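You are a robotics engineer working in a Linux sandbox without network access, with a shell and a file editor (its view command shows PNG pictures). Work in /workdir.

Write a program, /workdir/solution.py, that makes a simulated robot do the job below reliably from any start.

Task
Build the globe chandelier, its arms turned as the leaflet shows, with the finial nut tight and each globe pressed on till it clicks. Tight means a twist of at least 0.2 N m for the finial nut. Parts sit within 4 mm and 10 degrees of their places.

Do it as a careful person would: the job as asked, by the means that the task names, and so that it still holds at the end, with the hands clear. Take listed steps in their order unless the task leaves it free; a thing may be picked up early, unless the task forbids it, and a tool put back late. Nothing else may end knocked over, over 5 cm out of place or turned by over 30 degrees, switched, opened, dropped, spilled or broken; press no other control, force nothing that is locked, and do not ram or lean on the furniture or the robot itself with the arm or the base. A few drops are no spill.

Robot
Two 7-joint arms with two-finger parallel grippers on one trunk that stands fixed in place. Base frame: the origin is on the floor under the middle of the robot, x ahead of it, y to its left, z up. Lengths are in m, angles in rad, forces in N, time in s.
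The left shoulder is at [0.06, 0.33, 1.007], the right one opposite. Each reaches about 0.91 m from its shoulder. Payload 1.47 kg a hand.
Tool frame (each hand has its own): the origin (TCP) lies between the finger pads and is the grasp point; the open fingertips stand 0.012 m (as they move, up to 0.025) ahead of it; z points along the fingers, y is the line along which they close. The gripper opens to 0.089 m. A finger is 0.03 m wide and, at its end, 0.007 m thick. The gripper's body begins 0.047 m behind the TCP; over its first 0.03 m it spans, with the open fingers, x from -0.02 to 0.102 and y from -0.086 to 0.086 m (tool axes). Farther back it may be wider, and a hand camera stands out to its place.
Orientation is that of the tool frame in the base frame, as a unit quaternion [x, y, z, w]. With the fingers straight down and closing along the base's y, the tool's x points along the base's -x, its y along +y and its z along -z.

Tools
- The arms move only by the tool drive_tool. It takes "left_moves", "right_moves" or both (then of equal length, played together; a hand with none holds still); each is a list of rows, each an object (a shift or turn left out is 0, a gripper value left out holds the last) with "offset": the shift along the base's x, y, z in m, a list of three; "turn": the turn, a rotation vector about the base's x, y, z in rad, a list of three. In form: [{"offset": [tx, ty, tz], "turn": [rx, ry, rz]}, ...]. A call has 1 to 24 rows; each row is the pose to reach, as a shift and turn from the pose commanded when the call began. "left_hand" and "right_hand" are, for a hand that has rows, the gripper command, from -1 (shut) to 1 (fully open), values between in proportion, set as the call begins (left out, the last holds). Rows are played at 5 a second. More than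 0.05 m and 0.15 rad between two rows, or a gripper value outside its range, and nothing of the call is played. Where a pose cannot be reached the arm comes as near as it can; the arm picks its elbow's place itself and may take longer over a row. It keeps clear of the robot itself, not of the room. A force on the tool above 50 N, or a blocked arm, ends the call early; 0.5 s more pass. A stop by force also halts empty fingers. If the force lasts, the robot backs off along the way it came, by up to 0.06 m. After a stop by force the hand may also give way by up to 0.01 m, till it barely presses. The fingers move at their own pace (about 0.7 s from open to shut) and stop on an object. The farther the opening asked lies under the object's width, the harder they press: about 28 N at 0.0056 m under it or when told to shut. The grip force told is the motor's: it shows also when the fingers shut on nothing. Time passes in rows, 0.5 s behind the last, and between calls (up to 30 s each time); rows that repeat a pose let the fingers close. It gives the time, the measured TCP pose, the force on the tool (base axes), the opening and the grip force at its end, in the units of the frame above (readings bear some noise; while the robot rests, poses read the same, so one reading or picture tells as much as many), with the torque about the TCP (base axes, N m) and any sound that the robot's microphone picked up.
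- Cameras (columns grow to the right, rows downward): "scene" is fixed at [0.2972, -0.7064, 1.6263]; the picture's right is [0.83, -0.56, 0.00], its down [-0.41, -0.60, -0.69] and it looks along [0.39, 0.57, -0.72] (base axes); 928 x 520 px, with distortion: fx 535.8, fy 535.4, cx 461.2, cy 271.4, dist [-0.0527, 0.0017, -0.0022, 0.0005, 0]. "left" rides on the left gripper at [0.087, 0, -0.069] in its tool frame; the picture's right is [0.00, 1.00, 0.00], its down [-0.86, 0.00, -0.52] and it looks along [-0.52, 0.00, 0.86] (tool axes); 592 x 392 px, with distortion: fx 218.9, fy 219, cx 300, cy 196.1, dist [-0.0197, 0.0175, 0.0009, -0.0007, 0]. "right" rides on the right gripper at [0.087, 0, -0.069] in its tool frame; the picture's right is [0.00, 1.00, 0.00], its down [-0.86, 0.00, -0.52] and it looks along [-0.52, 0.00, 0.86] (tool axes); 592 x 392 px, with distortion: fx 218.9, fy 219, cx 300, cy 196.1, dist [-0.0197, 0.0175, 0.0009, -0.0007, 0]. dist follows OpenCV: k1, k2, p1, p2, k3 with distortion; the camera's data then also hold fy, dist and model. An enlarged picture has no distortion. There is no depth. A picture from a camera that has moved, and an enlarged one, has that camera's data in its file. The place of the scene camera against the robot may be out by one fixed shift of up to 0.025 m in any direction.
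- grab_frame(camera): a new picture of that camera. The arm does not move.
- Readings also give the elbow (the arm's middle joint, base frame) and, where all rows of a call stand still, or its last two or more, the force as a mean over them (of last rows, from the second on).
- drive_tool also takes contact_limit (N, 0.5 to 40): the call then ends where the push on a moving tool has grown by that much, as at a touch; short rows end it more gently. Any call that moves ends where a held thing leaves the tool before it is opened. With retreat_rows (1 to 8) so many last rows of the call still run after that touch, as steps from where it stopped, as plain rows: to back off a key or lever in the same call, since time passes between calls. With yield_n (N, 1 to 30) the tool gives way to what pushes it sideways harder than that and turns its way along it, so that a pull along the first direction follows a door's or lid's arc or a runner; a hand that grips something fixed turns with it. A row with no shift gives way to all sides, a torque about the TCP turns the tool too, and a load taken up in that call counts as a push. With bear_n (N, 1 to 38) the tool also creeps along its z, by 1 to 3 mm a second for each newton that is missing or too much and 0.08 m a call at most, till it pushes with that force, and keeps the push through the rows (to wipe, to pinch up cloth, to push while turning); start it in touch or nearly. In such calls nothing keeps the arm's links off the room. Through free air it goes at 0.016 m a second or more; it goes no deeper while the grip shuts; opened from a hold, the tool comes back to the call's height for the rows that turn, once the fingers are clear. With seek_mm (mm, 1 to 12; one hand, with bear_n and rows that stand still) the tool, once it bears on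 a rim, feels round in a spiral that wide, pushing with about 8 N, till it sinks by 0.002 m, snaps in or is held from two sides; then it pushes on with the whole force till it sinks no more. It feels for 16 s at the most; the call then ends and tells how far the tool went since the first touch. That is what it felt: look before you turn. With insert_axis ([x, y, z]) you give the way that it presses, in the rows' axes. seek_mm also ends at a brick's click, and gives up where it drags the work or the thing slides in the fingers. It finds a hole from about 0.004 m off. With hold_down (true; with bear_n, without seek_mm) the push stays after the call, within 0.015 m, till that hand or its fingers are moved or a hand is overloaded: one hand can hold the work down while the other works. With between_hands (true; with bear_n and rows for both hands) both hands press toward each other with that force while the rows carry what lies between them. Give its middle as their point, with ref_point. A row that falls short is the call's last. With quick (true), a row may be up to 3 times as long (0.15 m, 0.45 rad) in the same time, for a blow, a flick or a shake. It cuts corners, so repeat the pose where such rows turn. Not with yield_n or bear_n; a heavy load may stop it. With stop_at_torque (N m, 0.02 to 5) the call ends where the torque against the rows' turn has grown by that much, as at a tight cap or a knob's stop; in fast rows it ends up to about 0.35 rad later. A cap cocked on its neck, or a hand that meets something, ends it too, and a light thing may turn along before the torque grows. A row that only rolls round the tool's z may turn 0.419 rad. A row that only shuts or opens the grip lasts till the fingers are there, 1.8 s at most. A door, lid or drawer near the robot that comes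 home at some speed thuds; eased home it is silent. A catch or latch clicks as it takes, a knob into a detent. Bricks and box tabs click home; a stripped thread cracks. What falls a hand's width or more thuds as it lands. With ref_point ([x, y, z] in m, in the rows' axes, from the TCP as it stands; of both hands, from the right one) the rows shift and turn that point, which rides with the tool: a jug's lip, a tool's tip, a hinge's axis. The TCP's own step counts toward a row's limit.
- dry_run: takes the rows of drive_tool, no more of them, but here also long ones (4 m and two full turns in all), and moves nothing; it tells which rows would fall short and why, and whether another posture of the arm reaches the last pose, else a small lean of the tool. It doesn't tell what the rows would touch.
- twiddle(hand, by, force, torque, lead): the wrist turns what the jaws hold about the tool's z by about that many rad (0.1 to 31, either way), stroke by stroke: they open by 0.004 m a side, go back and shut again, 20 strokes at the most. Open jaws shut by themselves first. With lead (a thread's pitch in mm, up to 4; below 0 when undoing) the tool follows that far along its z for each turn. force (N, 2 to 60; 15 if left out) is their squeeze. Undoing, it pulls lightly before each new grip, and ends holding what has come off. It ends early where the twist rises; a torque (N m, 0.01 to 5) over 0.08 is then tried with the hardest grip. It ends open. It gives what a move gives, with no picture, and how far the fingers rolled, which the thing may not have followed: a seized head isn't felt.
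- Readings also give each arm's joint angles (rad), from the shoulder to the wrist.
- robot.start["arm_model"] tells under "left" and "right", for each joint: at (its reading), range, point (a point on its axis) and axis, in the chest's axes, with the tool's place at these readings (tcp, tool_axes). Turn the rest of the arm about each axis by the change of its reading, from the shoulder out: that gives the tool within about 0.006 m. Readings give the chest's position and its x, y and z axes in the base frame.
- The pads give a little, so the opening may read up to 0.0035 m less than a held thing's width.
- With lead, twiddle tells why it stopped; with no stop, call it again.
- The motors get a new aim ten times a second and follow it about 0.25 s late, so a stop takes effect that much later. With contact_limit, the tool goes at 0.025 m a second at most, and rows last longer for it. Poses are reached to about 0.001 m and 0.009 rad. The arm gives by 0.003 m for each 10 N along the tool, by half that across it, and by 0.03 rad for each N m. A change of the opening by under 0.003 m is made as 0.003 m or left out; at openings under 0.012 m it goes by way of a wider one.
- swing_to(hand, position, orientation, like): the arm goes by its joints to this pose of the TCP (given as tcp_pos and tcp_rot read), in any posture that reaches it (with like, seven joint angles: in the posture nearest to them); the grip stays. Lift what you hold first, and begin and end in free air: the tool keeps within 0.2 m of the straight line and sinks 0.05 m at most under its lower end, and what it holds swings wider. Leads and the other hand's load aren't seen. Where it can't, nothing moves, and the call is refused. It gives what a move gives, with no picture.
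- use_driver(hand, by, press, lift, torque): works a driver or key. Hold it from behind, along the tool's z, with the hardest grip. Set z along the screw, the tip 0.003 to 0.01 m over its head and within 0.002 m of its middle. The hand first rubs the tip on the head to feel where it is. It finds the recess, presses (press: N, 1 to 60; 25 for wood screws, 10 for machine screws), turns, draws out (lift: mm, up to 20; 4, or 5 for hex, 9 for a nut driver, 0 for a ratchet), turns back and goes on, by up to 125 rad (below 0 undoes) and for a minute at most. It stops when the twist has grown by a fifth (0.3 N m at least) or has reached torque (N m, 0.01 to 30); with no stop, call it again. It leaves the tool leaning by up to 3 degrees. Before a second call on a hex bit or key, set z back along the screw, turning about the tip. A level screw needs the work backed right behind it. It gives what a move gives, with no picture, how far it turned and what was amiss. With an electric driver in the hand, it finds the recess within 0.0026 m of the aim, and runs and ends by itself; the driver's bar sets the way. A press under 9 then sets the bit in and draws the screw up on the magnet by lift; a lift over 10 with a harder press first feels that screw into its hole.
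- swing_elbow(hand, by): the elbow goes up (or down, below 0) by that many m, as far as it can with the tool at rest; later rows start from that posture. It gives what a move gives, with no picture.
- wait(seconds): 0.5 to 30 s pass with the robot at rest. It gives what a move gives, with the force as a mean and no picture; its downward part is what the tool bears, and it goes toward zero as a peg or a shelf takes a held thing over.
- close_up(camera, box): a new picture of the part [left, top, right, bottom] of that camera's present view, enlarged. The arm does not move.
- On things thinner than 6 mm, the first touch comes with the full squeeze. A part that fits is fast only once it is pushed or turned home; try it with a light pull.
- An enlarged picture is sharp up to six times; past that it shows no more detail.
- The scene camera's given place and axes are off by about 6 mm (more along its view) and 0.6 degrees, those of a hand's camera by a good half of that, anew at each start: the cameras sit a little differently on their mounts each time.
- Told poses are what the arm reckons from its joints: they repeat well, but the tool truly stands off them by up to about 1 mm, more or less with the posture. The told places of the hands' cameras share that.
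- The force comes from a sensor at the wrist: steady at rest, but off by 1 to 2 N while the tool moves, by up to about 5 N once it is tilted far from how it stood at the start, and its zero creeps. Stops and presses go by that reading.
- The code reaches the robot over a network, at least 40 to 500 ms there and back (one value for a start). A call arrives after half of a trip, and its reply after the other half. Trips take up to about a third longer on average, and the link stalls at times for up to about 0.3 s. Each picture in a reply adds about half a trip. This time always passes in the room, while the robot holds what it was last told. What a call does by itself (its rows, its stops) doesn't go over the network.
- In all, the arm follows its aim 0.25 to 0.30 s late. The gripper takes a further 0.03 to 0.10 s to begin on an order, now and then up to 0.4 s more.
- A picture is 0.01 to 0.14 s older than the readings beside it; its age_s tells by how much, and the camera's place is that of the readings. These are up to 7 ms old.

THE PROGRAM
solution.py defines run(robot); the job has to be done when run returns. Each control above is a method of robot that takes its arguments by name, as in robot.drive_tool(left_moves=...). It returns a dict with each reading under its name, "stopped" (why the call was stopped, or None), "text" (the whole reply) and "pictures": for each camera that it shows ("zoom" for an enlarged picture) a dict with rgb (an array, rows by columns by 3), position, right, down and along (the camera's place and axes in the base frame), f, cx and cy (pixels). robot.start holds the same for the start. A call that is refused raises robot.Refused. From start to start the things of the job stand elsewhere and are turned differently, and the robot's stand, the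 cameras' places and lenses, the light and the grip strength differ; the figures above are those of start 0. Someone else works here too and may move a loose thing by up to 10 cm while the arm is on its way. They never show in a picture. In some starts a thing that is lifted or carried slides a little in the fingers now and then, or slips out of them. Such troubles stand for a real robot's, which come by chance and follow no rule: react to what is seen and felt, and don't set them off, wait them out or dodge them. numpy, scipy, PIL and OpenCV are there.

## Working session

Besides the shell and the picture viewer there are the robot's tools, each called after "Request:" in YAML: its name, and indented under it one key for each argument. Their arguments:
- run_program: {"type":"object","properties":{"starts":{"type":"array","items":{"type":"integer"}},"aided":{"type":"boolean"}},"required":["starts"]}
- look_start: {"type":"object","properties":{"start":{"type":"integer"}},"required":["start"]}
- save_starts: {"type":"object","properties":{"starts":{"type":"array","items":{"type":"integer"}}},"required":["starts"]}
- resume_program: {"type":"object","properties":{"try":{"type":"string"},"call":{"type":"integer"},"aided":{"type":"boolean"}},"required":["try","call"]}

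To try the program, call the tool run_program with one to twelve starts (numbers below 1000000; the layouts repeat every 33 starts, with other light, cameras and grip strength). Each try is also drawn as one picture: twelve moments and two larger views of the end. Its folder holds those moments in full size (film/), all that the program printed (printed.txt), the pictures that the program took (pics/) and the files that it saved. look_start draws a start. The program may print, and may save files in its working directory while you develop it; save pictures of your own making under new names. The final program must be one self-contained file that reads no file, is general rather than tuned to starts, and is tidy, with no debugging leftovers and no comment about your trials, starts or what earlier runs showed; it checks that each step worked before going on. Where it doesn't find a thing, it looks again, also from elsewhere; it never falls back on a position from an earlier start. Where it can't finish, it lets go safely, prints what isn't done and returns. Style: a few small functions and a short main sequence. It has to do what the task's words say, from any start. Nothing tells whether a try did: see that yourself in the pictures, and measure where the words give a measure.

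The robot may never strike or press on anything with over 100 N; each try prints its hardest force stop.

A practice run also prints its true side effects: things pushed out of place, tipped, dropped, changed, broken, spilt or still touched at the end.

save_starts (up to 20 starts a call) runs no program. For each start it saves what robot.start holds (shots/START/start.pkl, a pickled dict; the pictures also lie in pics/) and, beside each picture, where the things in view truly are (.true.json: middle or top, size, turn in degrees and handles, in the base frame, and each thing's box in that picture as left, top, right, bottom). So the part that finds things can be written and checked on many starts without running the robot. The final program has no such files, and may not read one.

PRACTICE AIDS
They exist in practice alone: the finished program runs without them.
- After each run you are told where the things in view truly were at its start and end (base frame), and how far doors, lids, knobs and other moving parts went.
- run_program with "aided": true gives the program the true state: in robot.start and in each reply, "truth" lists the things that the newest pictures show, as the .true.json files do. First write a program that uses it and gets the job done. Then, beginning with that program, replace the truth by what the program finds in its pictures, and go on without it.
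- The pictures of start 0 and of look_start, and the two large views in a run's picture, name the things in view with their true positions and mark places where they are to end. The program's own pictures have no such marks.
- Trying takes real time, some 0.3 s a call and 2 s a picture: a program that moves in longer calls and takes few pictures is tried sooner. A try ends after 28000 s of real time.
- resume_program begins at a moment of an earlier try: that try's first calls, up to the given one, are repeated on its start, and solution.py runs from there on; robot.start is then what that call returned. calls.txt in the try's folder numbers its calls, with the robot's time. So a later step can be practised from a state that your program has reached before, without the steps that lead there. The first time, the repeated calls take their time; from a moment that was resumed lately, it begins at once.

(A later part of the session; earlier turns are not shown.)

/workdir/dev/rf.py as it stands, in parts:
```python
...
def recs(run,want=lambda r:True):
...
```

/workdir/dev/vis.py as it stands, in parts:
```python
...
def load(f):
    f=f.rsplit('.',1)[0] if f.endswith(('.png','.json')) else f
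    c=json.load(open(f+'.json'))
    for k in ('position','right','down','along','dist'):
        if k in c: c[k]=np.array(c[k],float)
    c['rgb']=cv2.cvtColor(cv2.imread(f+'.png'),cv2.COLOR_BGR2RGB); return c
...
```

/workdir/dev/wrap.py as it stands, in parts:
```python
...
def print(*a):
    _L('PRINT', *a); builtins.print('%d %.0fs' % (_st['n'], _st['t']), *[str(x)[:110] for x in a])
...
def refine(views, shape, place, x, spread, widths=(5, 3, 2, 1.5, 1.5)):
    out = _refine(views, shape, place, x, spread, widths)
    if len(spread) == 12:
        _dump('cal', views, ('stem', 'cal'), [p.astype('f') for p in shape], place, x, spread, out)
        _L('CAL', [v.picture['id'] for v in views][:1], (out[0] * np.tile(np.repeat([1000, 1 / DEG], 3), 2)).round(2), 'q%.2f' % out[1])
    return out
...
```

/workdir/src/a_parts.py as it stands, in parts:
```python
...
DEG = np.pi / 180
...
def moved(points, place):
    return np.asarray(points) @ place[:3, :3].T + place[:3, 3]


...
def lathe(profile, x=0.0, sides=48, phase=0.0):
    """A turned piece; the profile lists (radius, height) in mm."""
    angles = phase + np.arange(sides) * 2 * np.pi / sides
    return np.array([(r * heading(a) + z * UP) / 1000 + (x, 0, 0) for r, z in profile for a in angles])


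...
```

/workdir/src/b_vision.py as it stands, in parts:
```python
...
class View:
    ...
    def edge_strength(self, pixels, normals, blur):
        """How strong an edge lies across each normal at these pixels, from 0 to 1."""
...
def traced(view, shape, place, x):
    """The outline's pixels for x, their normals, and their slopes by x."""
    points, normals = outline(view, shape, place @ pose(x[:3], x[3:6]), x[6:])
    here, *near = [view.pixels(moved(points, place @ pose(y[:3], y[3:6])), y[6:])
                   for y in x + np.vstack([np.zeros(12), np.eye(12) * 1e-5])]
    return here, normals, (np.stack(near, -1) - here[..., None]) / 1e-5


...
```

View /tmp/o.png

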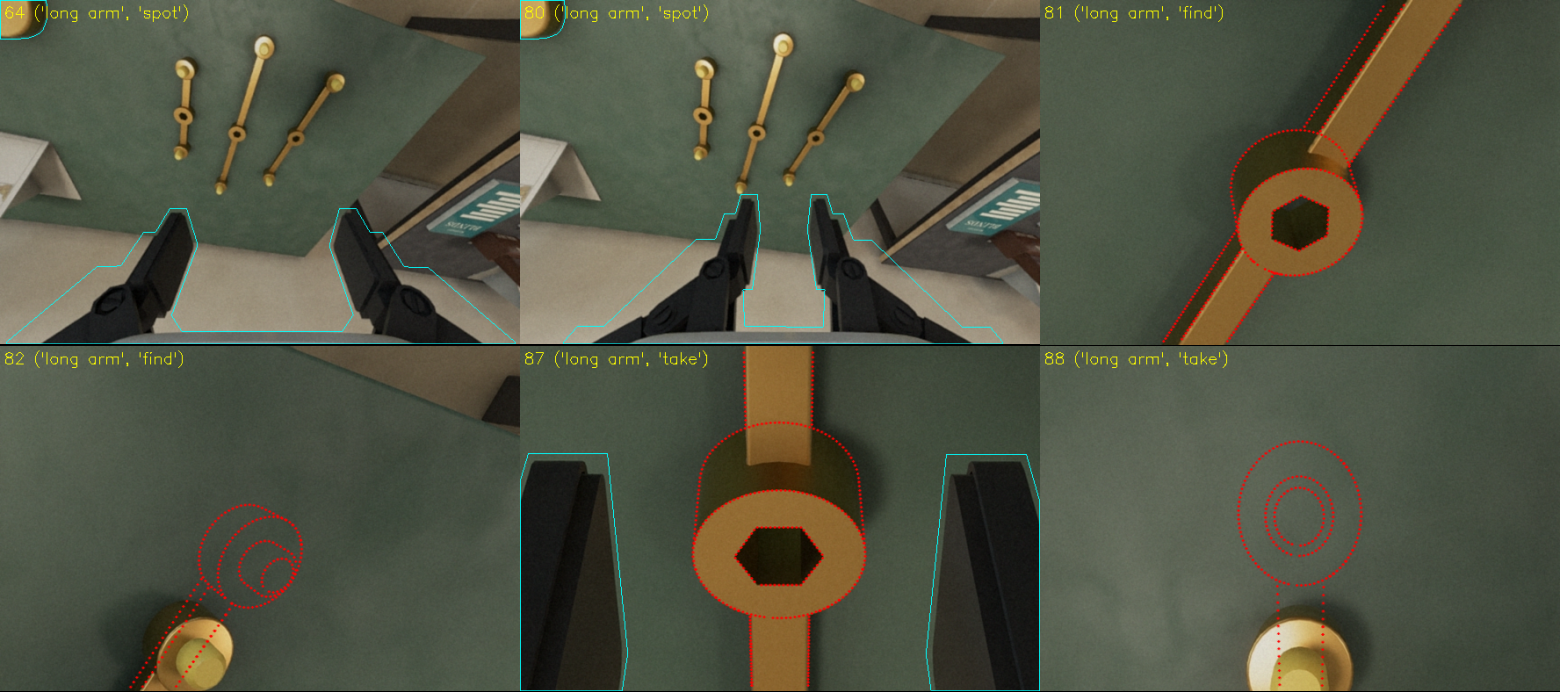

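```bash
cd /workdir/dev && cat > pv.py <<'EOF'
from rf import *
import collections
def perview(v,shape,place):
    here,n,_=traced(v,shape,place,np.zeros(12))
    if len(here)<20: return np.nan
    off=np.arange(-4,4.01,.1)[:,None]
    s=v.edge_strength(here+1.5*off[...,None]*n,n,1.2)
    peak=(s>np.roll(s,1,0))&(s>=np.roll(s,-1,0)); b=(s*peak*np.exp(-.5*(off/1.5)**2)).argmax(0)
    return np.mean((np.abs(1.5*off[b,0])<2)&(s[b,np.arange(len(b))]>.25))
D=collections.defaultdict(list)
for run in sys.argv[1:]:
    for r in recs(run,lambda r:r['kind']=='fit'):
        sh=[np.array(p,float) for p in r['rest'][0]]; pl,q=r['rest'][-1]
        D[r['name']].append('/'.join('%.0f'%(100*perview(v,sh,pl)) for v in r['views']))
for k in sorted(D): print(k,' '.join(D[k]))
EOF
python pv.py 010_start0 013_start0 013_start1 013_start2 013_start3
```

```text
('finial nut', 'check_hold') 96 94 94 95 95
('finial nut', 'find') 99 98 96 98 96 100 99
('finial nut', 'stack') 76 74 91
('finial nut', 'take') 99 99 98 100 99 98 99
('globe', 'find') 100 100 65
('globe', 'take') 100 100 100
('long arm', 'check_hold') 90/93 86/94 86/76 36/80 85/84
('long arm', 'find') 80/68 82/64 83/75 85/66 94/13 89/68 92/9 92/6 26/95 28/95 31/94 81/53
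('long arm', 'stack') 63/74 63/81 66/71
('long arm', 'take') 90/73 90/68 90/68 90/62 91/10 90/67 90/6 11/6 24/66 27/70 28/69 90/68
('medium arm', 'check_hold') 84/95 83/95 85/92 76/91 74/86
('medium arm', 'find') 92/93 93/91 78/66
('medium arm', 'stack') 67/96 69/98 66/90
('medium arm', 'take') 89/70 90/73 89/70
('short arm', 'check_hold') 81/88 26/9 23/15 13/14 81/90 83/91
('short arm', 'find') 87/81 88/78 37/31 90/87 88/91
('short arm', 'stack') 91/97 90/96 92/94
('short arm', 'take') 93/81 93/79 95/83 88/87
('sleeve', 'check_hold') 99 98 99 97 99 99
('sleeve', 'find') 97 96 98 95 97 95
('sleeve', 'stack') 80 81 80 80 78 79
('sleeve', 'take') 99 100 99 100 100 98
('stem', 'bring_stem') 89/90 77/87 77/92 89/88 77/91 73/91 88/83 69/90 75/89 94/89 75/94 73/93 88/91 73/84 81/90
('stem', 'check') 88/92 90/93 84/84 67/86 75/85 72/85 80/79 66/79 69/71 75/77 71/72 88/90 78/83 81/85 75/80 75/71 73/75 72/74 75/82 75/76 87/90 98/97 94/87 79/79 80/81 74/67 75/75
('stem', 'find') 50/75 62/74 91/87 48/66 43/63
```

```bash
cd /workdir && python - <<'EOF'
import json,glob
for s in (0,1,2,3,5,8,13):
    d=json.load(open(glob.glob(f'shots/{s}/pics/*scene.true.json')[0] if glob.glob(f'shots/{s}/pics/*scene.true.json') else glob.glob(f'shots/{s}/**/*.true.json',recursive=True)[0]))
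    d=d if isinstance(d,list) else d.get('things',d)
    print(s,[ {k:v for k,v in t.items() if k in('centre','size','foot_top_z')} for t in d if 'globe' in t['name']][:2])
print(d[0])
EOF
grep -h "FIT" runs/013_start[03]/log.txt | grep globe | cut -c1-170; grep -n "globe" dev/dims.py | head
```

```text
0 [{'centre': [0.569, -0.25, 0.775], 'size': [0.053, 0.053, 0.051], 'foot_top_z': [0.75, 0.801]}, {'centre': [0.654, -0.25, 0.775], 'size': [0.053, 0.053, 0.051], 'foot_top_z': [0.75, 0.801]}]
1 [{'centre': [0.569, -0.25, 0.775], 'size': [0.053, 0.053, 0.051], 'foot_top_z': [0.75, 0.801]}, {'centre': [0.654, -0.25, 0.775], 'size': [0.053, 0.053, 0.051], 'foot_top_z': [0.75, 0.801]}]
2 [{'centre': [0.569, -0.25, 0.775], 'size': [0.053, 0.053, 0.051], 'foot_top_z': [0.75, 0.801]}, {'centre': [0.654, -0.25, 0.775], 'size': [0.053, 0.053, 0.051], 'foot_top_z': [0.75, 0.801]}]
3 [{'centre': [0.57, -0.249, 0.775], 'size': [0.053, 0.053, 0.051], 'foot_top_z': [0.75, 0.801]}, {'centre': [0.654, -0.25, 0.775], 'size': [0.053, 0.053, 0.051], 'foot_top_z': [0.75, 0.801]}]
5 [{'centre': [0.569, -0.25, 0.775], 'size': [0.053, 0.053, 0.051], 'foot_top_z': [0.75, 0.801]}, {'centre': [0.654, -0.25, 0.775], 'size': [0.053, 0.053, 0.051], 'foot_top_z': [0.75, 0.801]}]
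8 [{'centre': [0.569, -0.25, 0.775], 'size': [0.053, 0.053, 0.051], 'foot_top_z': [0.75, 0.801]}, {'centre': [0.654, -0.25, 0.775], 'size': [0.053, 0.053, 0.051], 'foot_top_z': [0.75, 0.801]}]
13 [{'centre': [0.567, -0.25, 0.775], 'size': [0.053, 0.053, 0.051], 'foot_top_z': [0.75, 0.801]}, {'centre': [0.654, -0.25, 0.775], 'size': [0.053, 0.053, 0.051], 'foot_top_z': [0.75, 0.801]}]
{'name': 'chandelier stem', 'centre': [0.705, 0.043, 0.835], 'size': [0.156, 0.156, 0.19], 'yaw': -83.0, 'tilt': 0, 'foot_top_z': [0.74, 0.93], 'box': [349, 213, 428, 317]}
300 665s FIT find globe [300] (0.6498 -0.2493 0.7555 y0.0 r0.0 p-0.0) q1.00  d [-10.2  -3.3  15.5] truth [0.654, -0.25] z0.750 y-90 t0
305 676s FIT take globe [305] (0.6555 -0.2511 0.7529 y150.0 r-0.0 p-0.0) q1.00  d [-5.8 -1.3 -2.6] truth [0.654, -0.25] z0.750 y-90 t0
326 719s FIT find globe [326] (0.6597 -0.2445 0.7405 y-0.0 r0.0 p0.0) q0.75  d [-0.3  1.5  0.5] truth [0.655, -0.249] z0.750 y-95 t0
331 730s FIT take globe [331] (0.6567 -0.2503 0.7530 y150.0 r-0.0 p-0.0) q1.00  d [-0.3  6.5 12.5] truth [0.655, -0.249] z0.750 y-95 t0
257 629s FIT find globe [257] (0.7457 -0.2469 0.7437 y0.0 r0.0 p-0.0) q0.64  d [-4.3 -0.9  3.7] truth [0.739, -0.25] z0.750 y-90 t0
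262 639s FIT take globe [262] (0.7409 -0.2506 0.7534 y150.0 r-0.0 p0.0) q1.00  d [2.3 5.6 9.7] truth [0.739, -0.25] z0.750 y-90 t0
283 675s FIT find globe [283] (0.7352 -0.2497 0.7569 y-0.0 r-0.0 p-0.0) q0.99  d [-16.8  -3.7  16.9] truth [0.739, -0.25] z0.750 y-90 t0
288 685s FIT take globe [288] (0.7412 -0.2500 0.7537 y150.0 r0.0 p-0.0) q1.00  d [-5.3 -2.7 -3.2] truth [0.739, -0.25] z0.750 y-90 t0
```

```bash
cd /workdir/dev && cat > /tmp/g.py <<'EOF'
import sys; sys.path.insert(0,'/workdir/dev')
from rf import *
def ball(R,c): return [lathe([(R*np.cos(a),c+R*np.sin(a)) for a in np.arange(-66,91,3)*DEG],sides=120)]
for run in ('010_start0','013_start0','013_start3'):
    for r in recs(run,lambda r:r['kind']=='fit' and r['name'][0]=='globe'):
        pl=r['rest'][-1][0]
        if r['rest'][-1][1]<.9: continue
        out=[]
        for R in (26.6,26.8,27.0,27.2):
            x,q=refine(r['views'],ball(R,24.2),pl,np.zeros(12),(.02,.02,.02),(5,3,2,1.5,1.5,1.5)); out.append('%s'%(moved(x[:3],pl)*1000).round(1))
        print(run,r['name'][1],*out)
EOF
python /tmp/g.py
```

```text
010_start0 find [ 650.4 -249.6  755.4] [ 651.4 -249.2  753.1] [ 652.4 -248.8  750.8] [ 653.5 -248.4  748.5]
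010_start0 take [ 655.5 -251.2  752.8] [ 655.1 -250.9  751.6] [ 654.7 -250.7  750.4] [ 654.2 -250.4  749.1]
013_start0 find [ 649.7 -249.3  755.7] [ 650.8 -248.9  753.4] [ 651.8 -248.5  751.1] [ 652.9 -248.1  748.8]
013_start0 take [ 655.4 -251.1  752.8] [ 655.  -250.8  751.5] [ 654.6 -250.6  750.3] [ 654.1 -250.3  749.1]
013_start3 take [ 740.8 -250.6  753.3] [ 740.4 -250.4  752.2] [ 739.9 -250.1  751.2] [ 739.4 -249.9  750.1]
```

```bash
cd /workdir && python - <<'EOF'
import json,glob
import numpy as np
for s in range(20):
    T={}
    for f in glob.glob(f'shots/{s}/**/*.true.json',recursive=True):
        d=json.load(open(f)); d=d if isinstance(d,list) else d.get('things',d)
        for t in d: T[(t['name'],tuple(t['centre']))]=t
    L=[t for t in T.values() if 'leaflet' in t['name']]
    print(s,[(t['centre'],t['size'],t['yaw'],t['tilt']) for t in L],[(t['name'][:3],t['centre'][:2]) for t in T.values() if 'nut' in t['name'] or 'sleeve' in t['name']])
EOF
```

```text
0 [] [('spa', [0.576, -0.455]), ('spa', [0.71, -0.396]), ('fin', [0.758, -0.461])]
1 [] [('spa', [0.586, -0.406]), ('spa', [0.651, -0.431]), ('fin', [0.726, -0.423])]
2 [([0.917, -0.273, 0.873], [0.42, 0.193, 0.265], -88.0, 0)] [('spa', [0.537, -0.406]), ('spa', [0.603, -0.448]), ('fin', [0.726, -0.449])]
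3 [] [('spa', [0.592, -0.413]), ('spa', [0.72, -0.427]), ('fin', [0.766, -0.453])]
4 [] [('spa', [0.571, -0.409]), ('spa', [0.645, -0.401]), ('fin', [0.727, -0.427])]
5 [] [('spa', [0.549, -0.448]), ('spa', [0.729, -0.403]), ('fin', [0.736, -0.461])]
6 [] [('spa', [0.704, -0.473]), ('spa', [0.651, -0.46]), ('fin', [0.825, -0.329])]
7 [] [('spa', [0.582, -0.442]), ('spa', [0.665, -0.412]), ('fin', [0.738, -0.427])]
8 [] [('spa', [0.574, -0.417]), ('spa', [0.665, -0.438]), ('fin', [0.737, -0.427])]
9 [] [('spa', [0.567, -0.441]), ('spa', [0.715, -0.439]), ('fin', [0.77, -0.443])]
10 [] [('spa', [0.547, -0.439]), ('spa', [0.688, -0.46]), ('fin', [0.812, -0.411])]
11 [] [('spa', [0.562, -0.464]), ('spa', [0.771, -0.405]), ('fin', [0.695, -0.407])]
12 [] [('spa', [0.617, -0.472]), ('spa', [0.689, -0.468]), ('fin', [0.756, -0.45])]
13 [] [('spa', [0.66, -0.475]), ('spa', [0.597, -0.407]), ('fin', [0.817, -0.444])]
14 [] [('spa', [0.53, -0.417]), ('spa', [0.644, -0.423]), ('fin', [0.716, -0.446])]
15 [] [('spa', [0.535, -0.417]), ('spa', [0.586, -0.414]), ('fin', [0.734, -0.422])]
16 [] [('spa', [0.574, -0.415]), ('spa', [0.665, -0.44]), ('fin', [0.795, -0.422])]
17 [] [('spa', [0.585, -0.429]), ('spa', [0.702, -0.409]), ('fin', [0.7, -0.457])]
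18 [] [('spa', [0.625, -0.46]), ('spa', [0.669, -0.444]), ('fin', [0.711, -0.417])]
19 [] [('spa', [0.665, -0.464]), ('spa', [0.555, -0.44]), ('fin', [0.711, -0.425])]
```

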